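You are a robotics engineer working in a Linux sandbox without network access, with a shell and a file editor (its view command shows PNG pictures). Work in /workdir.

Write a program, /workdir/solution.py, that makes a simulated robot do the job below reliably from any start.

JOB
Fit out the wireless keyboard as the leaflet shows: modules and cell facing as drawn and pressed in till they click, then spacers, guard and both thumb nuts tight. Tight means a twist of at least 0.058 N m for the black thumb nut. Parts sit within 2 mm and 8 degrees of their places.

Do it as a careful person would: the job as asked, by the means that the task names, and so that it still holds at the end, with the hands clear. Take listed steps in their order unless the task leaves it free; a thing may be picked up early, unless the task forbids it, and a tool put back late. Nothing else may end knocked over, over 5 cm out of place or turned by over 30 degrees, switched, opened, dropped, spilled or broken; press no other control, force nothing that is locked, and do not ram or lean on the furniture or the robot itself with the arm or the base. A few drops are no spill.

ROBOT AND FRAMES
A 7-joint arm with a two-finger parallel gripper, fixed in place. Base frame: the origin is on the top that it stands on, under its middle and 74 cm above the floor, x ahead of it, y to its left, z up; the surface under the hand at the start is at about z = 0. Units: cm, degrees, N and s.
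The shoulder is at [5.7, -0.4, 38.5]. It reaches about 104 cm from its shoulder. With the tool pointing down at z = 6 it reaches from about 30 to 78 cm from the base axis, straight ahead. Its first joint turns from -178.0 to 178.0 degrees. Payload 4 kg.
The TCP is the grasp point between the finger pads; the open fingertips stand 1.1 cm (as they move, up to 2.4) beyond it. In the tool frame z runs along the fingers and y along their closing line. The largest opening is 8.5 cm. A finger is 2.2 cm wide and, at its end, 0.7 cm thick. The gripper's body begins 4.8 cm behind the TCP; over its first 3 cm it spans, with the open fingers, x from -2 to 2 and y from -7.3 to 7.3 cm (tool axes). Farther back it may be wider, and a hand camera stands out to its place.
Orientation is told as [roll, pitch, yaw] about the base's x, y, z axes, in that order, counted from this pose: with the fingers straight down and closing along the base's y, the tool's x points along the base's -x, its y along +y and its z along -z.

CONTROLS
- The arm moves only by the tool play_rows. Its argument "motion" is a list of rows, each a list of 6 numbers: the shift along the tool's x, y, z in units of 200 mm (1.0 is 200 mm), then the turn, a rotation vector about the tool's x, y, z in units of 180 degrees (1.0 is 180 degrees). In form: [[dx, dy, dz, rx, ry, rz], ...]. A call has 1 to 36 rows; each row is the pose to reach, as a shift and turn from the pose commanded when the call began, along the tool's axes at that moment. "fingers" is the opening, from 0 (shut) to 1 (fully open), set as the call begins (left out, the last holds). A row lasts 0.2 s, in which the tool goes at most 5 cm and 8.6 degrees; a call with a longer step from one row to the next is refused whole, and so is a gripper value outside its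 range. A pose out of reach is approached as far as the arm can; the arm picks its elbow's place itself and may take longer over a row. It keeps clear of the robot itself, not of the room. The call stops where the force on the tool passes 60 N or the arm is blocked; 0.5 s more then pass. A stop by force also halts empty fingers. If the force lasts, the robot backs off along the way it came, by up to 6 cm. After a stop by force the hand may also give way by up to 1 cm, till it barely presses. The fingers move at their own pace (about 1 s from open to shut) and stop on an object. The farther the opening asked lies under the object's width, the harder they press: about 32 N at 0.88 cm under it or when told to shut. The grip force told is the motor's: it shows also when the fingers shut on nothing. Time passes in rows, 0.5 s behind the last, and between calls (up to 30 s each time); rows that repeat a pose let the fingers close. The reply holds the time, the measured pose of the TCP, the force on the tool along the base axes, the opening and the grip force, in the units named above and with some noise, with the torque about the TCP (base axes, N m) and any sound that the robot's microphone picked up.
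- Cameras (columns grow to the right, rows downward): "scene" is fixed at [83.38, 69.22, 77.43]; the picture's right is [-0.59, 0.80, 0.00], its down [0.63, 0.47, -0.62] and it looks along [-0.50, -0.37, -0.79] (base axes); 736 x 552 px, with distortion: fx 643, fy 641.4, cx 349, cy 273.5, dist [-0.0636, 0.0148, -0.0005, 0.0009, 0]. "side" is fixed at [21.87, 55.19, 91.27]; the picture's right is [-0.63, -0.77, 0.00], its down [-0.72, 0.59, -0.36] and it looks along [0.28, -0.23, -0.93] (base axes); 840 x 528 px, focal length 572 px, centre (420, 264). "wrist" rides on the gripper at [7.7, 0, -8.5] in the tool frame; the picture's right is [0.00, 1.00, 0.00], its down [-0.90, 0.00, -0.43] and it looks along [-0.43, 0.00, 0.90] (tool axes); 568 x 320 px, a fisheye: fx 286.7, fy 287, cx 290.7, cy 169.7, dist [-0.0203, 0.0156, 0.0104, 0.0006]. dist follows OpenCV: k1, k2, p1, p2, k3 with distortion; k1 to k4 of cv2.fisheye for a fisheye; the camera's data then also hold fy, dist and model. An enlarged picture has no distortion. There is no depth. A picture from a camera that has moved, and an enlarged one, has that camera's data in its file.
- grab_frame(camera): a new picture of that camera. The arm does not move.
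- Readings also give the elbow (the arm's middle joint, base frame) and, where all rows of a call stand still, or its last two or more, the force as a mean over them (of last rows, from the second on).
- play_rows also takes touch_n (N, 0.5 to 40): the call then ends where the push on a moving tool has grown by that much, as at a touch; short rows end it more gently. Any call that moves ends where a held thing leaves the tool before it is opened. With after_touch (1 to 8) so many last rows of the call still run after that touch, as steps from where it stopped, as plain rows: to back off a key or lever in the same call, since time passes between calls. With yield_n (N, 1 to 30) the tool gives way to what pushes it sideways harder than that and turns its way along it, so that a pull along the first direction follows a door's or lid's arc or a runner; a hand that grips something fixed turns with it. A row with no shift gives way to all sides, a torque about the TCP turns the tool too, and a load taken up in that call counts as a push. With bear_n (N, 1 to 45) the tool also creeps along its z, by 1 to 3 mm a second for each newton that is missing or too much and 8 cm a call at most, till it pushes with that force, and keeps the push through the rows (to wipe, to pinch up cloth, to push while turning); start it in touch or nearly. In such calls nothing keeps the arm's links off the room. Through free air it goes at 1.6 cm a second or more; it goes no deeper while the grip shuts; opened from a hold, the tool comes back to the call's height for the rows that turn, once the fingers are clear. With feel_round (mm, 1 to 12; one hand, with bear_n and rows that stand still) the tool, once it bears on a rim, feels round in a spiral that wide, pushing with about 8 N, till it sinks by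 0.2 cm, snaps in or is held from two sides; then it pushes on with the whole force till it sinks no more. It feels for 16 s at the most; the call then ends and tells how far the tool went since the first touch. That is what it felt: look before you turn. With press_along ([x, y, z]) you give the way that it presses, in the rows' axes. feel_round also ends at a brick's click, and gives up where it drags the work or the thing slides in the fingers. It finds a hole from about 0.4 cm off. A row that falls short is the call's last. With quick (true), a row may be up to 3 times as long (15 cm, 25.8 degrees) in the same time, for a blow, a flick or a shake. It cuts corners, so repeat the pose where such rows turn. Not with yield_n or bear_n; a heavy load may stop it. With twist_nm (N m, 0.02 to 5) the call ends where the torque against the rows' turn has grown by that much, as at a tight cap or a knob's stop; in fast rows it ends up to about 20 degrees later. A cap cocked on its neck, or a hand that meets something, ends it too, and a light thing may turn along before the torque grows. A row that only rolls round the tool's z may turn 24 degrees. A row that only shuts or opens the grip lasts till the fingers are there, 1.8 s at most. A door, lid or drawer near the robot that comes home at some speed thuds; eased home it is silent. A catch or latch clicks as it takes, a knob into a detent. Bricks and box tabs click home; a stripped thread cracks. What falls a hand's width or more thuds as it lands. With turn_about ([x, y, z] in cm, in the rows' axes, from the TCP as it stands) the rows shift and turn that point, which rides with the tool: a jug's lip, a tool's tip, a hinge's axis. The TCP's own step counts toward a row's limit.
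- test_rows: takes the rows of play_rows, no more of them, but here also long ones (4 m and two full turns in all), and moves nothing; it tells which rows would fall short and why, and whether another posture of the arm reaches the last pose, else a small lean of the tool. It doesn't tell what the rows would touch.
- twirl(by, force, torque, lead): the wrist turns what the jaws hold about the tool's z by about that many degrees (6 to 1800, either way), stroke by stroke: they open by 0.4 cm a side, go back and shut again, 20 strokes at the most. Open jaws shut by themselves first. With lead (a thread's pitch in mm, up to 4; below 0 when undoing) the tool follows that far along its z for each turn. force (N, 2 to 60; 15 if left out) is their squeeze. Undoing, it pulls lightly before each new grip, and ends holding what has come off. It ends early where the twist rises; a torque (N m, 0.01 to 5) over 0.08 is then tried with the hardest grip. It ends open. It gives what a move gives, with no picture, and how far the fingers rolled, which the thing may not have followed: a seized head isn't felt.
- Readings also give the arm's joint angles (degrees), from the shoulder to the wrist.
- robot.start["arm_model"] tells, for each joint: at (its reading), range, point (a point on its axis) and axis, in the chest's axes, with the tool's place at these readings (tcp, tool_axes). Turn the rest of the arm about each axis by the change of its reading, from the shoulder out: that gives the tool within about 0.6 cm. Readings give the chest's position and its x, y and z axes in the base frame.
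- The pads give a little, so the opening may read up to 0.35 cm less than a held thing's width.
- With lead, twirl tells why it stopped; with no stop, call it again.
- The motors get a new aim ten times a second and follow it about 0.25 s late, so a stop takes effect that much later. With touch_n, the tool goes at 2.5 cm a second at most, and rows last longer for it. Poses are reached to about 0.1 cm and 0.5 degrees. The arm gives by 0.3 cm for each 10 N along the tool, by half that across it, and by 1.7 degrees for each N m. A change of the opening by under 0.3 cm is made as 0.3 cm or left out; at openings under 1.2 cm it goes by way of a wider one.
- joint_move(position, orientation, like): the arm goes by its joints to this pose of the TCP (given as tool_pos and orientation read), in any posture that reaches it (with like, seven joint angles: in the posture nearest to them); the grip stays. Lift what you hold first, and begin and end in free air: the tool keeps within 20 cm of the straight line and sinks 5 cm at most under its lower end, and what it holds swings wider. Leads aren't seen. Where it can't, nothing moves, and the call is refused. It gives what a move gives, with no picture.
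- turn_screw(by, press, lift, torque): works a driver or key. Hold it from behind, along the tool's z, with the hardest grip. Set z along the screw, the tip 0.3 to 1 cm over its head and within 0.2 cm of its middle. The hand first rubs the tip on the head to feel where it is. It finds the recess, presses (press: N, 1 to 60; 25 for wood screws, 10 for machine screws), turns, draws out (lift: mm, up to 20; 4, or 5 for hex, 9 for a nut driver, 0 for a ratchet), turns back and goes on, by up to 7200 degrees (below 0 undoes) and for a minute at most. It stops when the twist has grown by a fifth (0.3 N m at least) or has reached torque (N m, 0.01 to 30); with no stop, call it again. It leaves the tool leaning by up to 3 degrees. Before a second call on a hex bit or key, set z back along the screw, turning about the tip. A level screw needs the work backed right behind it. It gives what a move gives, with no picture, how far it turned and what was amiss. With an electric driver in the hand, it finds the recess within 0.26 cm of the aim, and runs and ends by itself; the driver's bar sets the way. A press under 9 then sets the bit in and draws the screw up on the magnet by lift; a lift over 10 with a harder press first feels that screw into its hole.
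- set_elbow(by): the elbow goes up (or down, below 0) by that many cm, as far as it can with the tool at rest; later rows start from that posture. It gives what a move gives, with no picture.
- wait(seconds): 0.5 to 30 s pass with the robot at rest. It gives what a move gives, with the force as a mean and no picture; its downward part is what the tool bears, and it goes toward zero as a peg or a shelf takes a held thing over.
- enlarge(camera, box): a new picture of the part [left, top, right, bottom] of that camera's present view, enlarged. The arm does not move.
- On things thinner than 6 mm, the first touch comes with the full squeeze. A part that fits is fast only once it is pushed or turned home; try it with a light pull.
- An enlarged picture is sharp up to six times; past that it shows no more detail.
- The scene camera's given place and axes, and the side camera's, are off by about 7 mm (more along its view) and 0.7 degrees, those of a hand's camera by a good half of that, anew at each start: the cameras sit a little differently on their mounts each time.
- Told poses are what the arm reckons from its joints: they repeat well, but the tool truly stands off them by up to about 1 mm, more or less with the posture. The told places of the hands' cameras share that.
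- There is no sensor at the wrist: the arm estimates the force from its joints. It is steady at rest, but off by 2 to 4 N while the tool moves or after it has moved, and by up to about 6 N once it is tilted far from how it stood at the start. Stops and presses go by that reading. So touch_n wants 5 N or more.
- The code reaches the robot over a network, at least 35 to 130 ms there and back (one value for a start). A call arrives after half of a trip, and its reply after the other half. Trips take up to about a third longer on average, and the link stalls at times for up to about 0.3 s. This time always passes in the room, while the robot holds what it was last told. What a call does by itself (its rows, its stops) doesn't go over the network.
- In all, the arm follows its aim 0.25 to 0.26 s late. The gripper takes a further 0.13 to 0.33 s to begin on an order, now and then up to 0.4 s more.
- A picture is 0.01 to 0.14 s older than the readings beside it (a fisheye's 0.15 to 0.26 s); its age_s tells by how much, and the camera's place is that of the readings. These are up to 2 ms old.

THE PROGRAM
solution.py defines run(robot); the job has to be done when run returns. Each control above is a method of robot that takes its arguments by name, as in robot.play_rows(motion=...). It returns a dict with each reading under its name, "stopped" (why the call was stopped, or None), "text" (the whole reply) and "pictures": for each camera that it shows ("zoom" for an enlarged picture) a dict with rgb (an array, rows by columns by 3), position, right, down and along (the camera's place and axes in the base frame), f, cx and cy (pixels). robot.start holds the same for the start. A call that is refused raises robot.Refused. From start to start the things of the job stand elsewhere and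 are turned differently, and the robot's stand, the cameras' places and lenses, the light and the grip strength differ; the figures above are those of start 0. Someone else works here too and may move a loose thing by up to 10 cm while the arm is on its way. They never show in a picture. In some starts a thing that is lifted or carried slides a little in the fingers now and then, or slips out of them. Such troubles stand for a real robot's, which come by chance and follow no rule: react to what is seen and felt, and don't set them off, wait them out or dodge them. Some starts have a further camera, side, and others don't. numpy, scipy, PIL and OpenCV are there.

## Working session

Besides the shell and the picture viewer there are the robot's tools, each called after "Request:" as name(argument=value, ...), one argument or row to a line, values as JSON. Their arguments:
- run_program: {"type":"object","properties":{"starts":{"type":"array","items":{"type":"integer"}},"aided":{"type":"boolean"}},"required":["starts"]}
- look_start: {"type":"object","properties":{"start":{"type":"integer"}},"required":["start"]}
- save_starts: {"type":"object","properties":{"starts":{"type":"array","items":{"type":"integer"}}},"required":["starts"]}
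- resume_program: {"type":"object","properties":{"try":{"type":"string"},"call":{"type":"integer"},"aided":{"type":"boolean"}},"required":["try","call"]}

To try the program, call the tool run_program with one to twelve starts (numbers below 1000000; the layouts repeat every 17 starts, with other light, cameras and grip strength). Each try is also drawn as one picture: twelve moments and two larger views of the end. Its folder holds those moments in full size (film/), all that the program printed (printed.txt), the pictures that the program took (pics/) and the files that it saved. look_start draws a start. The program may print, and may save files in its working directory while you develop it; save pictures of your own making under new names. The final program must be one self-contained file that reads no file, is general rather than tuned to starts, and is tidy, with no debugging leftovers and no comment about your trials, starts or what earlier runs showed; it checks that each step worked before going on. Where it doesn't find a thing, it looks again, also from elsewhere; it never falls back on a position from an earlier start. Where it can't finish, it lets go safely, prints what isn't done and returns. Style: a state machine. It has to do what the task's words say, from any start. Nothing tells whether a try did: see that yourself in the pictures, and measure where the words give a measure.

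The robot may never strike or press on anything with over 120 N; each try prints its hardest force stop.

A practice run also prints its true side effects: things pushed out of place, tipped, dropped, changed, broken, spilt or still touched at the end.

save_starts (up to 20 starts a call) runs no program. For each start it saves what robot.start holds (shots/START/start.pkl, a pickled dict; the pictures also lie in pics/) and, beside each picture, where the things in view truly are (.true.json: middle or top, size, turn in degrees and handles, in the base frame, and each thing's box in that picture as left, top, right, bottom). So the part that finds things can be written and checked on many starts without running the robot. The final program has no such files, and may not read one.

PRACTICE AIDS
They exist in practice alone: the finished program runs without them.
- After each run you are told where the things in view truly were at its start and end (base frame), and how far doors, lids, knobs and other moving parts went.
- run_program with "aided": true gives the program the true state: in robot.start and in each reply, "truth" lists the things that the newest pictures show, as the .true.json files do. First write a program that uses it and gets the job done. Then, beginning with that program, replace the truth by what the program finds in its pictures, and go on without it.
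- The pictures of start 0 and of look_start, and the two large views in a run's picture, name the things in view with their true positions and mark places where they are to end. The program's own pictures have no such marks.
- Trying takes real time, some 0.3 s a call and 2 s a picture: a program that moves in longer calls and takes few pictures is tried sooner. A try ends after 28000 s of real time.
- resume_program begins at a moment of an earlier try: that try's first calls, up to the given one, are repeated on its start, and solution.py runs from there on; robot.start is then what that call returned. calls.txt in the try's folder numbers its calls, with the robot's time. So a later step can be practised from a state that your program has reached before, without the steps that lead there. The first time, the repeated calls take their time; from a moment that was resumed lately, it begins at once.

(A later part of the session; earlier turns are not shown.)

```bash
cd /workdir && cat src/s6_job.py
```

```text
# ---------------------------------------------------------------- finding the parts

class Finder:
    """Looks for loose parts and enters them in the room."""
    AREAS = [(-22, 0), (22, 0), (0, 0), (-22, -14), (22, -14), (-32, 10), (32, 10), (0, -14), (-40, -8), (40, -8)]

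    def __init__(self, eyes, room):
        self.eyes, self.room = eyes, room

    def ground(self, spot):
        return np.median(self.room.floor(ring(0.6, 0, 9, spot[:2])[:, :2], ("board", "fixtures", "keyboard", "guard")))

    def taken(self, spot, within):
        return any(norm(T[:3, 3] - spot) < within for name, (_, T) in self.room.things.items() if name in SMALL_PARTS)

    def plausible(self, spot):
        """Whether a lost part could lie there: on the free table, and not where another one lies."""
        x, y, _ = carry(inverse(self.room.things["board"][1]), spot)
        return abs(x) < 52 and -24 < y < 30 and not self.taken(spot, 1.2) \
            and self.room.distances(spot[None], set(self.room.things) - {"stand", "leaflet"})[0] > 0

    def belief(self, fit):
        """How well a fit is borne out; not at all if it lies in another part or under the ground."""
        spot = fit.pose[:3, 3]
        return fit.credit * fit.support * (not self.taken(spot, 0.9) and spot[2] > self.ground(spot) - 0.15)

    def examine(self, step, spot):
        """Looks closely at a spot; tells whether the part lies there."""
        shape, fits = SHAPES[step.kind], []
        views = self.eyes.look(spot, 14, 29, 3) if step.kind == "guard" else self.eyes.look(spot, 4.2)
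        if len(views) < 2:
            return False
        seeds = [point for _, point in blobs(step.kind, views, self.room, spot, 4) if norm(point - spot) < 3][:1] or [spot]
        for seed in seeds:
            fits.append(recognise(step.kind, views, seed, self.ground(seed)))
            if len(seeds) < 3 and norm(fits[-1].pose[:2, 3] - seed[:2]) > 0.6:
                seeds.append(fits[-1].pose[:3, 3])
        fit = max(fits, key=self.belief)
        note(f"examine {step.name}: credit {fit.credit:.2f} support {fit.support:.2f} tilt {angle(fit.pose[:3, 2], Z):.0f} yaw {heading(fit.pose[:3, 0]):.0f}", fit.pose[:3, 3], len(fits))  #dbg
        if self.belief(fit) < (4.5 if step.kind == "guard" else 0.17):
            return False
        corners = carry(fit.pose, shape.corners)
        sunk = (self.room.floor(corners[:, :2], ("board",)) - corners[:, 2]).max()
        self.room.things[step.name] = shape, nudged(fit.pose, Z * sunk * (0 < sunk < 0.25))
        return True

    def search(self, steps, middle, radius, tries=4):
        """Surveys an area, then examines the likeliest spots for each part; tells whether all were found."""
        views = self.eyes.look(middle, radius, 2 * radius)
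        for step in steps if views else ():
            spots = [spot for _, spot in blobs(step.kind, views, self.room, middle, radius) if self.plausible(spot)]
            any(self.examine(step, spot) for spot in spots[:tries])
        return all(step.name in self.room.things for step in steps)

    def find(self, step, last_seen):
        """Looks where the part was last seen, then round there, then all over the work place."""
        kit = self.room.things["board"][1]
        if last_seen is not None:
            spot = np.r_[last_seen[:2, 3], self.ground(last_seen[:3, 3]) + 0.7]
            if self.examine(step, spot) or self.search([step], spot, 11 + SHAPES[step.kind].radius, 3):
                return True
        areas = sorted(self.AREAS, key=lambda area: np.hypot(area[0] - 8 * step.side, area[1]))
        return any(self.search([step], carry(kit, [*area, BOARD_TOP]), 19) for area in areas)


# ---------------------------------------------------------------- the job

# A step's seat is the part's final pose in the kit's frame. Coming down, the part first meets the keyboard at the height
# entry above its seat, and it comes to rest at the height landing, from where it has to be pressed or screwed home.
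Step = collections.namedtuple("Step", "name kind seat entry landing side")
STEPS = [Step(f"{paint} module", paint, pose([x, ROW, SOCKET_TOP + 0.33]), 0.55, 0.43, -1) for paint, (x, *_) in SOCKETS.items()] \
    + [Step("cell", "cell", pose([HOLDER, ROW, DECK + 0.86]), 1.25, 0.49, -1)] \
    + [Step(f"{side} spacer", "spacer", pose([x, ROW, DECK + 1.0], turn(Z * 30)), 2.89, 0, 1) for side, x in zip(SIDES, STUDS)] \
    + [Step("guard", "guard", pose([0, ROW, DECK + 2.15]), 0.89, 0, 0)] \
    + [Step(f"{side} thumb nut", "nut", pose([x, ROW, DECK + 3.18]), 0.59, 0.42, 1) for side, x in zip(SIDES, STUDS)]
SMALL_PARTS = [step.name for step in STEPS if step.kind != "guard"]
CLICKING = (*SOCKETS, "cell")
PITCH_MM, TIGHT_NM = 0.7, 0.1
MOST_SETBACKS, MOST_PICKS = 10, 14


class Job:
    """The state machine. Each state is a method that returns the next one; a Setback leads to recover."""

    def __init__(self, robot):
        self.arm, self.room = Arm(robot), Room()
        self.pilot = Pilot(self.arm, Kinematics(robot.start), self.room)
        self.eyes = Eyes(self.arm, self.pilot, self.room)
        self.planner, self.finder = Planner(self.pilot, self.room), Finder(self.eyes, self.room)
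        self.cameras = itertools.cycle([camera for camera in ("scene", "side") if camera in self.eyes.lenses])
        self.todo, self.kit, self.ready = list(STEPS), None, False
        self.held, self.width, self.last_seen, self.placed = None, 0, None, None
        self.setbacks, self.picks, self.shunned, self.clicks, self.presses = 0, 0, [], 0, 0

    def run(self):
        state = self.find_kit
        state = getattr(self, "first", state)  #dbg
        while state:
            keep(self, state)  #dbg
            try:
                state = state()
            except Setback as setback:
                print(f"{state.__name__}: {setback}")
                self.setbacks += 1
                state = self.recover if self.setbacks <= MOST_SETBACKS else self.finish

    @property
    def step(self):
        return self.todo[0]

    @property
    def shape(self):
        return SHAPES[self.step.kind]

    @property
    def seat(self):
        return self.room.things["keyboard"][1] @ self.step.seat

    @property
    def shut(self):
        """The opening asked for a grip. Fingers that miss the guard would fold it up if they closed further."""
        return 4.0 if self.step.kind == "guard" else 0.0

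    @property
    def clicked(self):
        return self.arm.clicks > self.clicks

    # -------- getting to know the place

    def find_kit(self):
        self.furnish(self.eyes.find_board(next(self.cameras)))
        self.room.things["leaflet"] = LEAFLET_ZONE, self.kit
        self.arm.play(self.arm.line(nudged(self.arm.pose, Z * max(0, 37 - self.arm.pose[2, 3])), 3))
        above = self.kit @ pose([0, -4, 28], hand_axes(-90))
        self.pilot.hub = self.pilot.posture(above)
        self.pilot.travel(above, self.pilot.hub)
        return self.calibrate

    def furnish(self, kit):
        self.kit = kit
        self.room.things.update(board=(BOARD, kit), fixtures=(FIXTURES, kit), keyboard=(KEYBOARD, kit), surroundings=(SURROUNDINGS, kit))

    def calibrate(self):
        self.furnish(self.eyes.calibrate(self.kit))
        self.room.things["leaflet"] = LEAFLET, self.eyes.find_leaflet(self.kit)
        self.ready, self.setbacks = True, 0
        note("kit", self.kit[:3, 3], heading(self.kit[:3, 0]))  #dbg
        return self.survey

    def survey(self):
        self.finder.find(next(step for step in STEPS if step.kind == "guard"), self.kit @ pose([0, RAILS, 0]))
        for side in (1, -1):
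            self.finder.search([step for step in STEPS if step.side == side], carry(self.kit, [22 * side, 0, BOARD_TOP]), 19)
        return self.begin_step

    def begin_step(self):
        if not self.todo:
            return self.finish
        self.setbacks, self.picks, self.shunned, self.last_seen = 0, 0, [], None
        self.clicks, self.presses = self.arm.clicks, 0
        return self.pick if self.step.name in self.room.things else self.locate

    def locate(self):
        """Finds the part anew, and goes on with whatever it still needs."""
        name, kind = self.step.name, self.step.kind
        self.room.things.pop(name, None)
        if not self.finder.find(self.step, self.last_seen):
            self.setbacks += 3
            raise Setback(f"the {name} was not found")
        self.last_seen = self.room.things[name][1]
        aside, above, tilt = self.misfit(self.last_seen)
        if aside > 0.3 or tilt > 12 or not -0.3 < above < self.step.entry + 0.15:
            return self.pick
        self.placed = self.seat_like(self.last_seen)
        if kind == "nut":
            return self.take_nut
        if kind in CLICKING and self.presses < (2 if above < 0.3 or self.clicked else aside < 0.2):
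            return self.press_home
        return self.end_step if above < 0.15 or self.clicked else self.pick

    # -------- handling a part

    def pick(self):
        name, kind = self.step.name, self.step.kind
        self.last_seen = T = self.room.things[name][1]
        self.picks, self.clicks, self.presses = self.picks + 1, self.arm.clicks, 0
        if self.picks > MOST_PICKS:
            return self.finish
        grasp = self.planner.choose(name, kind, T, self.shunned)
        if grasp is None:
            raise Setback(f"there is no room to grip the {name}")
        note(f"grasp width {grasp.width:.1f} open {grasp.opening:.1f} lean {angle((T @ grasp.grip)[:3, 2], -Z):.0f} work {grasp.work:.1f} cost {grasp.cost:.2f}")  #dbg
        self.arm.fingers(grasp.opening)
        self.pilot.travel(nudged(T @ grasp.grip, Z * HOVER), grasp.posture)
        fit = Fit(self.shape, T, [self.snap(T)], (14, 10, 6, 4, 3, 2), (0.15, 0.15, 0.02, 0.3, 0.3, 2))
        note(f"hover support {fit.support:.2f}", gap(T, fit.pose))  #dbg
        if fit.support < 0.4 or norm(gap(T, fit.pose)[:3]) > 0.3:
            raise Setback(f"the {name} is not where it was")
        T = fit.pose
        self.shunned.append(T @ grasp.grip)
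        self.reach_down(T @ grasp.grip, grasp)
        self.arm.fingers(self.shut)
        note("shut", self.arm.opening, self.arm.reply["grasp_force"])  #dbg
        width = max(self.arm.opening, EMPTY + 0.35) if grasp.work == ROUGH_WORK else grasp.width
        if abs(self.arm.opening - width) > 0.3:
            self.arm.fingers(grasp.opening)
            raise Setback(f"the fingers did not close on the {name} as planned")
        del self.room.things[name]
        self.hold(inverse(self.arm.pose) @ T, width)
        self.arm.glide(nudged(self.arm.pose, Z * HOVER), 0.7)
        if not self.measure_held():
            raise Setback(f"the {name} was not made out between the fingers")
        if self.picks < 4:
            self.shunned.pop()
        return self.lay_down if grasp.work else self.bring

    def reach_down(self, T, grasp):
        """Lowers the open fingers round the part; where they must come close to the floor, they feel for it."""
        self.arm.settle(nudged(T, Z * HOVER))
        if self.arm.feel(0.15 - HOVER, 0.25) and self.arm.pose[2, 3] > T[2, 3] + 0.3:
            raise Setback("the fingers met something on the way down")
        shut, spread = (carry(T, finger_points(round(opening, 2))) for opening in (grasp.width, grasp.opening))
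        spare = (shut[:, 2] - self.room.floor(shut[:, :2], ("board",))).min()
        growth = spread[:, 2].min() - shut[:, 2].min()
        if spare < 0.2 and self.arm.feel(-(spare + growth + 0.5), 0.08):
            note(f"floor felt; spare {spare:.2f} growth {growth:.2f} change {self.arm.pose[2, 3] - T[2, 3] + growth + spare:.2f}")  #dbg
            return
        self.arm.glide(T, 0.2)
        self.arm.settle(T)

    def hold(self, held, width):
        self.held, self.width = held, width
        self.pilot.load = np.zeros((0, 3)) if held is None else carry(held, self.shape.corners)

    def snap(self, T):
        return self.eyes.snap(T[:3, 3], 20 if self.step.kind == "guard" else self.shape.radius + 1.0)

    def feel_held(self):
        if self.arm.opening < self.width - 0.35:
            raise Setback(f"the {self.step.name} has left the fingers")

    def measure_held(self):
        """Looks where the part is between the fingers; tells whether it was made out."""
        self.arm.rest()
        self.feel_held()
        T = self.arm.pose @ self.held
        fit = follow(self.step.kind, self.snap(T), T, self.arm.pose)
        note(f"held support {fit.support:.2f}", gap(self.held, inverse(self.arm.pose) @ fit.pose))  #dbg
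        if fit.support > 0.42:
            self.hold(inverse(self.arm.pose) @ fit.pose, self.width)
        return fit.support > 0.42

    def let_go(self):
        self.last_seen = self.arm.pose @ self.held
        self.arm.fingers(self.width + 0.7)
        self.hold(None, 0)
        self.arm.rest()
        self.arm.glide(nudged(self.arm.pose, Z * HOVER), 0.7)

    def lay_down(self):
        way, T, rest = self.planner.laying(self.step.name, self.step.kind, self.held, self.width)
        self.arm.trace(way)
        sure = self.measure_held()
        lowest = min(carry(T, self.pilot.load)[:, 2].min() + 0.1, carry(T, finger_points(round(self.width, 2)))[:, 2].min() - 0.05)
        floor = T[2, 3] - lowest + carry(rest, self.shape.corners)[:, 2].min()
        if self.arm.feel(floor - self.arm.pose[2, 3], 0.2):
            note("touched", self.arm.pose[2, 3] - floor)  #dbg
            self.feel_held()
            obstacle = f"obstacle {self.step.name} {self.picks}"
            if sure and self.arm.pose[2, 3] > floor + 0.7 and obstacle not in self.room.things:
                self.room.things[obstacle] = OBSTACLE, level(rest, 0)
                raise Setback("the place to lay the part down is not free")
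        self.let_go()
        self.last_seen = rest
        return self.locate

    # -------- fitting a part

    def seat_like(self, T):
        """Of the poses in which the part sits right, the one most like T."""
        return min((self.seat @ pose(R=like) for like in likes(self.step.kind, True)), key=lambda seat: norm(gap(seat, T)[3:]))

    def misfit(self, T):
        """How far the part is beside its seat and above it, and how far it is turned from it."""
        offset = gap(self.seat_like(T), T)
        return norm(offset[:2]), offset[2], norm(offset[3:])

    def sight_keyboard(self):
        """Takes the keyboard's pose as the hand's camera sees it from here: it has play in its nest, and the arm has small errors."""
        view, before = self.eyes.snap(self.seat[:3, 3], 5), self.room.things["keyboard"][1]
        things = [(self.shape, self.arm.pose @ self.held)] + [self.room.things[step.name] for step in STEPS if step not in self.todo]
        view.masks += [(shape, T) for shape, T in things if "glass" not in shape.paints]
        guesses = [before] + sweep_level(KEYBOARD, before, [view], (0.35, 0.35), (0,), 0.05)
        fit = firmest(KEYBOARD, guesses, [view], (8, 6, 4, 3, 2), (0.15, 0.15, 0.02, 0.05, 0.05, 0.2))
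        note(f"keyboard support {fit.support:.2f}", carry(fit.pose, self.step.seat[:3, 3]) - self.seat[:3, 3], gap(self.kit, fit.pose))  #dbg
        if fit.support > 0.45:
            self.room.things["keyboard"] = KEYBOARD, level(fit.pose, self.kit[2, 3])

    def over_seat(self, seat, height):
        """The hand's pose with the held part that far above its entry to the seat."""
        return nudged(seat @ inverse(self.held), Z * (self.step.entry + height))

    def bring(self):
        """Carries the part low over the board to its seat; where the arm has to change its posture, it goes by the joints."""
        entry, seatings = self.step.entry, self.planner.seatings(self.step, self.seat, self.held, self.width)[:12]
        for self.placed in seatings:
            way = self.pilot.way(self.over_seat(self.placed, HOVER), HOVER + entry)
            if way:
                self.arm.trace(way)
                return self.line_up
        for self.placed in seatings:
            q = self.pilot.approach(self.over_seat(self.placed, -entry), HOVER + entry, self.arm.joints)
            if q is not None and self.pilot.gets_to(self.over_seat(self.placed, HOVER), q):
                return self.line_up
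        return self.lay_down

    def line_up(self):
        for height in (1.0, 0.4):
            if not self.measure_held():
                raise Setback(f"the {self.step.name} was not made out between the fingers")
            if height < 1.0:
                self.sight_keyboard()
            seatings = self.planner.seatings(self.step, self.seat, self.held, self.width)
            if not seatings or norm(gap(self.arm.pose, self.over_seat(seatings[0], 0))[3:]) > 35:
                raise Setback(f"the {self.step.name} has slid in the fingers")
            self.placed = seatings[0]
            self.arm.glide(self.over_seat(self.placed, height), height / 2)
        self.arm.settle(self.over_seat(self.placed, 0.4))
        return self.set_down

    def offset(self):
        """Where the held part is, counted from its seat."""
        return gap(self.placed, self.arm.pose @ self.held)[:3]

    def set_down(self):
        """Lowers the part till it is borne; if it has come down on a rim, it feels round for its hole."""
        name, kind, _, entry, landing, _ = self.step
        self.arm.feel(landing - 0.45 - self.offset()[2], 0.06 if kind in SOCKETS else 0.15)
        note(f"touch {self.arm.stopped is not None} landing {landing}", gap(self.placed, self.arm.pose @ self.held))  #dbg
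        if kind not in CLICKING and self.offset()[2] > min(landing + 0.25, entry - 0.07):
            self.arm.bear(8, feel_round=2.5)
            note(f"felt round", self.offset(), self.arm.reply["text"][-200:])  #dbg
        if self.offset()[2] > landing + (0.12 if kind == "nut" else 0.35):
            raise Setback(f"the {name} did not go into its place")
        self.feel_held()
        if kind == "nut":
            return self.tighten
        if kind in SOCKETS:
            self.plug_in()
            landing = np.clip(self.offset()[2] + 0.05, 0.15, landing)
        self.let_go()
        if kind not in CLICKING:
            return self.check
        if not self.clicked and not self.stands(nudged(self.placed, Z * landing), [self.snap(self.placed)]):
            raise Setback(f"the {name} does not stand on its seat")
        return self.press_home

    def plug_in(self):
        """Pushes the held module into its socket. Where it stays on the rim, it feels round for the mouth."""
        top = self.arm.pose[2, 3]
        for search in (0, 3, 4):
            if search:
                self.arm.bear(14, feel_round=search)
                note(f"felt round {search}", self.offset(), self.arm.reply["force"], self.arm.stopped)  #dbg
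            for force in (16, 22, 26):
                self.arm.bear(force, yield_n=2)
                note(f"plug {force}", self.offset(), self.arm.reply["force"])  #dbg
                if self.clicked or force > 16 and self.arm.pose[2, 3] < top - 0.15:
                    return self.arm.bear(4)
                if self.offset()[2] > self.step.entry - 0.04:
                    break
        raise Setback(f"the {self.step.name} did not find its socket")

    def above_seat(self, opening, tips):
        """Brings the fingers over the part on its seat; gives the pose with the fingertips at that point, counted from the seat."""
        self.arm.fingers(opening)
        poses = [self.seat @ pose(tips + Z * tip_depth(opening), hand_axes(azimuth)) for azimuth in (-90, 90, 0, 180)]
        for T in sorted(poses[:2], key=lambda T: norm(gap(self.arm.pose, T)[3:])) + poses[2:]:
            above = nudged(T, Z * HOVER)
            if norm(gap(self.arm.pose, above) * [1, 1, 1, 0.1, 0.1, 0.1]) < 2.5:
                self.arm.glide(above, 0.5)
            else:
                q = self.pilot.approach(T, HOVER, self.arm.joints)
                if q is None:
                    continue
                self.pilot.travel(above, q)
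            self.arm.settle(above)
            return T
        raise Setback("the seat is out of reach")

    def press_home(self):
        """Presses the part that stands loose on its seat with the shut fingertips, harder and harder till it clicks."""
        name, kind, _, _, landing, _ = self.step
        over = np.array([0, -0.25 if kind in SOCKETS else 0, 5])
        T = self.above_seat(0, over - Z * self.shape.cast(over, -Z[None])[1][0])
        self.arm.feel(-HOVER - 0.2, 0.2)
        note("top", self.arm.pose[2, 3] - T[2, 3])  #dbg
        if self.arm.pose[2, 3] > T[2, 3] + landing + 0.35:
            raise Setback("the fingers met something on the way down")
        for force in (24, 30, 36):
            if force == 24 or not self.clicked:
                self.arm.bear(force, yield_n=2)
                note(f"bear {force}", self.arm.pose[2, 3] - T[2, 3], self.arm.reply["force"])  #dbg
        self.arm.bear(4)
        note("eased", self.arm.pose[2, 3] - T[2, 3], self.arm.reply["force"])  #dbg
        self.arm.glide(nudged(self.arm.pose, Z * HOVER), 0.7)
        self.arm.fingers(4)
        self.last_seen, self.presses = self.placed, self.presses + 1
        if not self.clicked:
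            raise Setback(f"the {name} did not click")
        return self.check

    def take_nut(self):
        T = self.above_seat(2.5, Z * (self.misfit(self.last_seen)[1] - 0.4))
        if self.arm.feel(-HOVER, 0.25) and self.arm.pose[2, 3] > T[2, 3] + 0.3:
            raise Setback("the fingers met something on the way down")
        return self.tighten

    def tighten(self):
        """Turns the nut till it is tight, and once more to make sure."""
        self.last_seen, stops = self.placed, 0
        self.hold(None, 0)
        for _ in range(7):
            self.arm.call("twirl", by=120 if stops else 720, force=15, torque=TIGHT_NM, lead=PITCH_MM)
            stops = stops + 1 if "twist" in (self.arm.stopped or "") else 0
            note("twirl", self.arm.reply.get("fingers rolled"), self.arm.stopped, self.arm.pose[2, 3])  #dbg
            if stops == 2:
                self.arm.glide(nudged(self.arm.pose, Z * HOVER), 0.7)
                return self.check
        raise Setback(f"the {self.step.name} did not come tight")

    def stands(self, T, views):
        """Whether the views show the part in that pose."""
        guesses = [T] + sweep_level(self.shape, T, views, (0.15, 0.15), range(0, 60, 10) if self.step.kind == "spacer" else (0,), 0.03)
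        fit = firmest(self.shape, guesses, views, (8, 6, 4, 3, 2), (0.1, 0.1, 0.05 if len(views) < 2 else 0.3, 1, 1, 5))
        offset = gap(T, fit.pose)
        note(f"stands support {fit.support:.2f}", offset)  #dbg
        return fit.support > 0.42 and norm(offset[:2]) < 0.2 and abs(offset[2]) < 0.2 and angle(fit.pose[:3, 2], T[:3, 2]) < 7

    def check(self):
        self.room.things[self.step.name] = self.shape, self.placed
        if not self.stands(self.placed, [self.snap(self.placed)]):
            views = self.eyes.look(self.placed[:3, 3], self.shape.radius + 2.5, 19 + self.shape.radius / 2)
            if not views or not self.stands(self.placed, views):
                raise Setback(f"the {self.step.name} does not look seated")
        return self.end_step

    def end_step(self):
        self.room.things[self.step.name] = self.shape, self.placed
        self.todo.pop(0)
        return self.begin_step

    # -------- when things go wrong, and the end

    def back_off(self):
        """Lifts the hand clear; it lets go of a part that has latched or does not come along."""
        if self.held is not None:
            self.arm.call("wait", seconds=1)
            self.last_seen = self.arm.pose @ self.held
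            if self.arm.opening < self.shut + EMPTY or self.clicked:
                self.let_go()
            elif self.arm.opening < self.width - 0.35:
                self.width = self.arm.opening
        if self.room.clearance(carry(self.arm.pose, self.pilot.hand())) < 2.5 and self.arm.feel(HOVER, 0.3, 12) and self.held is not None:
            self.let_go()

    def recover(self):
        if not self.ready:
            return self.find_kit
        self.back_off()
        return self.locate if self.held is None else self.lay_down

    def finish(self):
        try:
            if self.ready and self.todo:
                self.back_off()
            if self.held is not None:
                self.lay_down()
            if self.pilot.hub is not None:
                self.pilot.travel(self.pilot.kinematics.forward(self.pilot.hub)[0], self.pilot.hub)
        except Setback as setback:
            print(f"finish: {setback}")
            if self.held is not None:
                self.arm.feel(-self.arm.pose[2, 3], 0.4)
                self.let_go()
        print("Not done: " + ", ".join(step.name for step in self.todo) if self.todo else "The keyboard is fitted out.")


def run(robot):
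    Job(robot).run()
```

```bash
cd /workdir && cat src/s0_geom.py src/s1_models.py
```

```text
"""Fits out the wireless keyboard: three modules, the cell, two spacers, the guard and two thumb nuts.

Lengths are in cm, angles in degrees, and poses are 4 x 4 matrices in the robot's base frame.
Every thing is known as a set of painted convex solids. The same solids serve to find it in the
pictures and to keep the hand clear of it.
"""
import collections
import functools
import itertools

import cv2
import numpy as np
from scipy.linalg import block_diag
from scipy.ndimage import gaussian_filter
from scipy.optimize import least_squares
from scipy.spatial import ConvexHull
from scipy.spatial.transform import Rotation

X, Y, Z = np.eye(3)


class Setback(Exception):
    """A step did not work; the state machine decides how to go on."""


class Refusal(Setback):
    """The robot would not take an order, and nothing moved."""


# ---------------------------------------------------------------- geometry

def turn(vector):
    return cv2.Rodrigues(np.radians(np.asarray(vector, float)))[0]


def turn_of(R):
    return np.degrees(Rotation.from_matrix(R[:3, :3]).as_rotvec())


def pose(p=(0, 0, 0), R=None):
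    T = np.eye(4)
    T[:3, 3] = p
    if R is not None:
        T[:3, :3] = R
    return T


def inverse(T):
    return pose(-T[:3, :3].T @ T[:3, 3], T[:3, :3].T)


def carry(T, points):
    return np.asarray(points, float) @ T[:3, :3].T + T[:3, 3]


def nudged(T, shift=(0, 0, 0), spin=(0, 0, 0)):
    """The pose shifted, and turned about its own origin, along the axes of its parent frame."""
    return pose(T[:3, 3] + shift, turn(spin) @ T[:3, :3])


def gap(A, B):
    """The shift and the turn that lead from pose A to pose B."""
    return np.r_[B[:3, 3] - A[:3, 3], turn_of(B[:3, :3] @ A[:3, :3].T)]


def norm(v):
    return np.linalg.norm(v, axis=-1)


def unit(v):
    return v / (norm(v)[..., None] + 1e-12)


def angle(a, b):
    return np.degrees(np.arccos(np.clip(unit(a) @ unit(b), -1, 1)))


def wrap(a):
    return (a + 180) % 360 - 180


def heading(v):
    return np.degrees(np.arctan2(v[1], v[0]))


def righting(a, b=Z):
    """The least turn that brings direction a to direction b."""
    axis = np.cross(a, b)
    return turn(unit(axis if norm(axis) > 1e-9 else np.cross(a, X + 0.3 * Y)) * angle(a, b))


def level(T, z):
    """The pose set upright at the height z."""
    return pose([T[0, 3], T[1, 3], z], righting(T[:3, 2]) @ T[:3, :3])


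def hand_axes(azimuth, pitch=0.0, roll=0.0):
    """Fingers down and the camera toward azimuth; a pitch above 0 leans the hand away from the camera's side."""
    return turn(Z * azimuth) @ np.diag([1.0, -1.0, -1.0]) @ turn(Y * pitch) @ turn(X * roll)


def span(half, middle=0.0):
    return middle - half, middle + half


def ladder(reach, step):
    return np.arange(-int(reach / step), int(reach / step) + 1) * step


def box(x, y, z):
    return np.array(list(itertools.product(x, y, z)), float)


def ring(radius, z, sides=24, at=(0, 0)):
    a = np.arange(sides) * 2 * np.pi / sides
    return np.c_[at[0] + radius * np.cos(a), at[1] + radius * np.sin(a), np.full(sides, z)]


def rod(radius, z, sides=24, at=(0, 0)):
    return np.vstack([ring(radius, height, sides, at) for height in z])


def skin(x, y, z, step):
    """Points spread over the faces of a box."""
    axes = [np.linspace(a, b, max(2, int(np.ceil(abs(b - a) / step)) + 1)) for a, b in (x, y, z)]
    grid = box(*axes)
    return grid[((grid == grid.min(0)) | (grid == grid.max(0))).any(1)]


class Shape:
    """Painted convex solids, with points strung along their edges."""

    def __init__(self, solids, spacing=0.1):
        self.paints = np.array([paint for paint, _ in solids])
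        self.solids = [np.asarray(points, float) for _, points in solids]
        self.corners = np.vstack(self.solids)
        planes, edges = [], []
        for k, points in enumerate(self.solids):
            hull = ConvexHull(points)
            faces = hull.equations
            planes.append(np.unique(faces.round(6), axis=0))
            for i, j in [(i, j) for i, row in enumerate(hull.neighbors) for j in row if j > i]:
                bend = faces[i, :3] @ faces[j, :3]
                a, b = points[list(set(hull.simplices[i]) & set(hull.simplices[j]))]
                if bend < 0.99999 and norm(b - a) > 0.01:
                    count = max(1, int(norm(b - a) / spacing))
                    rest = np.r_[unit(b - a), faces[i, :3], faces[j, :3], bend > 0.85, k]
                    edges += [np.r_[a + (b - a) * (n + 0.5) / count, rest] for n in range(count)]
        self.first = np.cumsum([0] + [len(p) for p in planes[:-1]])
        self.planes = np.vstack(planes).astype(np.float32)
        edges = np.array(edges)
        self.dots, self.tangents, self.left, self.right = np.split(edges[:, :12], 4, axis=1)
        self.smooth, self.owner = edges[:, 12] > 0, edges[:, 13].astype(int)
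        self.low, self.high, self.radius = self.corners.min(0), self.corners.max(0), norm(self.corners).max()
        self.bulk = max(1.0, self.radius / 2.6)
        hull = np.unique(ConvexHull(self.corners).equations.round(3), axis=0)
        stable = hull[((-hull[:, :3] * hull[:, 3:]) @ hull[:, :3].T + hull[:, 3]).max(1) < 0.04]
        self.ups, self.heights = unit(-stable[:, :3]), -stable[:, 3]
        self.bold = np.array([norm(np.ptp(points, axis=0)) > 0.65 for points in self.solids])[self.owner]

    def cast(self, origin, rays):
        """For each ray, the solid that it meets first (-1 for none) and how far off that is."""
        slope = self.planes[:, :3] @ rays.T.astype(np.float32)
        slope[slope == 0] = 1e-9
        far = -(self.planes[:, :3] @ origin + self.planes[:, 3]).astype(np.float32)[:, None] / slope
        enter = np.maximum.reduceat(np.where(slope < 0, far, -np.inf), self.first)
        leave = np.minimum.reduceat(np.where(slope > 0, far, np.inf), self.first)
        enter[(enter >= leave) | (enter < 0)] = np.inf
        depth = enter.min(0)
        return np.where(np.isfinite(depth), enter.argmin(0), -1), depth

    def edges_seen(self, eye, fine=True):
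        """The indices of the edge points that show from there; those of tiny solids only if fine."""
        toward, paints = eye - self.dots, self.paints[self.owner]
        left, right = (self.left * toward).sum(1) > 0, (self.right * toward).sum(1) > 0
        index = np.flatnonzero(np.where(self.smooth, left != right, left | right | (paints == "glass"))
                               & (self.bold | fine) & (paints != "unseen"))
        toward, aside = toward[index], 0.02 * unit(np.cross(self.tangents[index], toward[index]))
        open_air = self.cast(eye, unit(-toward))[1] > norm(toward) - np.where(self.smooth[index], 0.3, 0.03)
        beside = [self.cast(eye, unit(s * aside - toward))[0] == self.owner[index] for s in (-1, 1)]
        return index[open_air & (beside[0] | beside[1]) | (paints[index] == "glass")]

    def distance(self, points):
        """How far each point lies outside the solids, at the least."""
        heights = self.planes[:, :3] @ points.T.astype(np.float32) + self.planes[:, 3:]
        return np.maximum.reduceat(heights, self.first).min(0)


# ---------------------------------------------------------------- the things

COLOURS = dict(white=(200, 200, 200), black=(35, 35, 38), hole=(5, 5, 5), blue=(30, 50, 130), red=(150, 40, 35),
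               purple=(80, 35, 110), gold=(170, 135, 65), steel=(120, 120, 120), unseen=(170, 170, 160))

# Each paint's shades, from the dullest to the one under glare.
SHADES = dict(blue=[(12, 22, 60), (25, 42, 105), (70, 80, 145), (165, 168, 200)],
              red=[(70, 12, 14), (140, 30, 34), (160, 85, 92), (215, 175, 185)],
              purple=[(45, 18, 70), (90, 45, 130), (130, 100, 160), (185, 165, 205)],
              green=[(8, 42, 18), (28, 95, 48), (60, 160, 95), (85, 170, 115)],
              gold=[(22, 35, 10), (55, 65, 22), (100, 75, 22), (185, 135, 45), (235, 210, 110)],
              black=[(8, 18, 14), (12, 12, 12), (30, 30, 33), (65, 65, 72)],
              steel=[(85, 85, 85), (140, 140, 145), (245, 245, 255)],
              glass=[(50, 62, 65), (160, 190, 197)],
              hole=[(0, 0, 0), (12, 7, 3)])

TELLTALES = dict(blue=dict(blue=1), red=dict(red=1), purple=dict(purple=1, black=0.3, gold=0.3), cell=dict(green=1, red=1),
                 spacer=dict(gold=1), nut=dict(black=1), guard=dict(glass=1))

# The kit's frame lies on the table under the middle of the green board: x to the right, y toward the leaflet.
BOARD_TOP, DECK, ROW, RAILS, RAIL_TOP = 1.0, 2.2, -0.65, 8.5, 1.7
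SOCKET_TOP, STUD_TOP, STUDS, HOLDER = DECK + 0.7, DECK + 2.89, (-9.4, 9.4), -5.8
SIDES = ("left", "right")
SOCKETS = dict(blue=(-1.6, 1.052, 1.675, 0.762, 12), red=(2.3, 0.921, 0.914, 0.635, 6), purple=(6.0, 0.67, 1.294, 0.381, 9))


def keyboard_solids():
    solids = [("white", box(span(10.2), (-5.0, 2.17), (DECK - 0.01, DECK))),
              ("unseen", box(span(9.65), (-10.4, -4.65), (DECK, DECK + 1.65)))]
    for paint, (x, half_x, half_y, row, count) in SOCKETS.items():
        solids += [(paint, box(span(half_x + 0.257, x), span(half_y + 0.257, ROW), (DECK, DECK + 0.003))),
                   ("black", box(span(half_x, x), span(half_y, ROW), (DECK, SOCKET_TOP)))]
    for x in STUDS:
        solids += [("gold", rod(0.553, (DECK, DECK + 0.003), 24, (x, ROW))),
                   ("steel", np.vstack([rod(0.198, (DECK, STUD_TOP - 0.19), 16, (x, ROW)), ring(0.08, STUD_TOP, 16, (x, ROW))]))]
    solids.append(("black", box(span(0.941, HOLDER), span(2.843, ROW), (DECK, DECK + 0.163))))
    for paint, side in (("red", 1), ("black", -1)):
        solids.append((paint, box(span(0.589, HOLDER), span(0.137, ROW + side * 2.708), (DECK, DECK + 1.378))))
        solids += [("steel", box(span(0.084, HOLDER + x), span(0.3, ROW + side * 1.8), (DECK, DECK + 1.08))) for x in (-0.841, 0.841)]
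    return solids


def fixture_solids():
    """The keyboard's nest, and the foam blocks, pegs, rails and pins that the parts came on."""
    wood = [box(span(11.1), (-11.5, 3.0), (0, DECK - 0.2))]
    wood += [box(span(0.2, x), span(0.3, y), (0, 1.65)) for x in span(0.93, -17.5) for y in span(1.8, -4)]
    wood += [box(span(0.3, x), span(2.2, RAILS), (0, RAIL_TOP)) for x in span(6.4)]
    wood += [rod(0.17, (0, 2.0), 8, (x, y)) for x in (17, 23) for y in (4.5, -4)]
    foam = [box(span(half_x, x), span(half_y, y), (0, 1.7))
            for x, y, half_x, half_y in ((-23.5, 5.5, 1.05, 1.7), (-17.5, 5.5, 0.92, 0.95), (-23.5, -4, 0.67, 1.3))]
    return [("gold", points) for points in wood] + [("black", points) for points in foam]


def leaflet_solids():
    """A leaning sheet on a prop, printed with a frame of panels; its origin lies under the middle of its foot."""
    face = pose([0, 0, 0.3], turn(X * 60))
    panels = [box(x, y, (0, 0.01)) for x in ((-20.1, 0), (0, 20.1)) for y in ((1.0, 9.75), (9.75, 18.45), (18.45, 27.25))]
    return [("paper", carry(face, points)) for points in panels + [box(span(21), (0.15, 30.3), (-0.4, 0))]] \
        + [("unseen", [(x, y, z) for x in span(20.9) for y, z in ((0.6, 0), (15.4, 26), (19.5, 0))])]


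KEYBOARD = Shape(keyboard_solids(), 0.15)
BOARD = Shape([("mat", box(span(29), span(11.5), (0, BOARD_TOP)))], 50)
FIXTURES = Shape(fixture_solids(), 5)
LEAFLET = Shape(leaflet_solids(), 0.5)
STAND = Shape([("unseen", box((-9, 15), (-12, 23), (0, 10.3))), ("unseen", rod(6, (0, 30), 8, (6, 0))),
               ("unseen", rod(5, (0, 90), 8, (-3, 17)))], 50)
SURROUNDINGS = Shape([("unseen", box(x, y, (0, top))) for x, y, top in (
    ((-130, 80), (52, 70), 150), ((64, 80), (-90, 70), 150), ((-130, -54), (-24, 70), 8), ((-130, -68), (15, 70), 36))], 500)
OBSTACLE = Shape([("unseen", rod(1.5, (0, 3), 8))], 50)
LEAFLET_ZONE = Shape([("unseen", [(x, y, z) for x in (-34, 34) for y, z in ((12, 0), (26, 27), (40, 27), (40, 0))])], 50)


def module_solids(paint, half_x, half_y, fittings, pads=True):
    """A module's frame lies in the middle of its board; its marked end is toward y."""
    row, count = SOCKETS[paint][3:]
    solids = [(paint, box(span(half_x), span(half_y), span(0.08)))]
    solids += [(finish, box(span(half), y, (0.08, top))) for finish, half, y, top in fittings]
    for x in (-row, row):
        solids.append(("black", box(span(0.125, x), span(0.127 * count), (-0.33, -0.08))))
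        for y in (np.arange(count) - (count - 1) / 2) * 0.254:
            solids.append(("gold", box(span(0.034, x), span(0.034, y), (-0.88, -0.33))))
            solids += [("gold", rod(0.097, (0.08, 0.082), 12, (x, y)))] * pads
    return solids


def lying(points):
    return points[:, [0, 2, 1]]


SHAPES = dict(
    blue=Shape(module_solids("blue", 0.9, 1.65, [("steel", 0.41, (1.04, 1.7), 0.4), ("black", 0.35, (-0.6, 0.1), 0.175)])),
    red=Shape(module_solids("red", 0.8, 1.4, [("steel", 0.485, (-1.18, 0.28), 0.3)])),
    purple=Shape(module_solids("purple", 0.7, 1.9, [("black", 0.6, (-1.8, 1.2), 0.295), ("gold", 0.45, (1.2, 1.91), 0.195)], False)),
    cell=Shape([("green", lying(rod(0.705, (-2.33, 1.25)))), ("red", lying(rod(0.705, (1.25, 2.34)))),
                ("steel", lying(rod(0.7, (-2.48, -2.33)))), ("steel", lying(rod(0.27, (2.34, 2.48))))]),
    spacer=Shape([("gold", rod(0.6, span(1.0), 6)), ("hole", rod(0.22, span(1.002), 6))]),
    nut=Shape([("black", np.vstack([rod(0.79, (-0.28, 0.34)), rod(0.73, (-0.35, 0.42)), ring(0.44, -0.45)])), ("black", rod(0.44, (-0.88, -0.45))),
               ("hole", rod(0.21, (-0.882, 0.422)))]))
SHAPES["guard"] = Shape([("glass", np.vstack([rod(0.5, span(0.15), 16, (x, y)) for x in span(9.7) for y in span(2.2)]))]
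                        + [("glass", rod(0.22, span(0.15), 16, (x, 0))) for x in STUDS], 0.12)

# In a search, a knob with ten sides stands for the nut: its upright edges answer to the lines of the knurling.
LOOKS = dict(SHAPES, nut=Shape([("black", rod(0.81, (-0.32, 0.38), 10)), ("black", rod(0.44, (-0.88, -0.32))), ("hole", rod(0.21, (-0.882, 0.382)))]))
MARKS = dict(dict.fromkeys(SOCKETS, [1.5 * Y, -1.5 * Y, X]), cell=[2 * Y, -2 * Y], spacer=[Z, -Z], nut=[Z, -Z], guard=[X, Y])

# The grips from straight above with which a part can be seated: the pads' offsets along it, and their depths below its origin.
SEATING_GRIPS = dict(dict.fromkeys(SOCKETS, ((0, -0.3, 0.3, -0.6, 0.6), (0.5, 0.4))), cell=((0, -0.25, 0.25), (0.45, 0.3)),
                     spacer=((0, -0.4, 0.4), (0.4, 0.1, -0.2)), nut=((0,), (0.5, 0.3)), guard=((1.4, 2.5, 3.6, 4.7), (0.4, 0.25, 0.17)))
```

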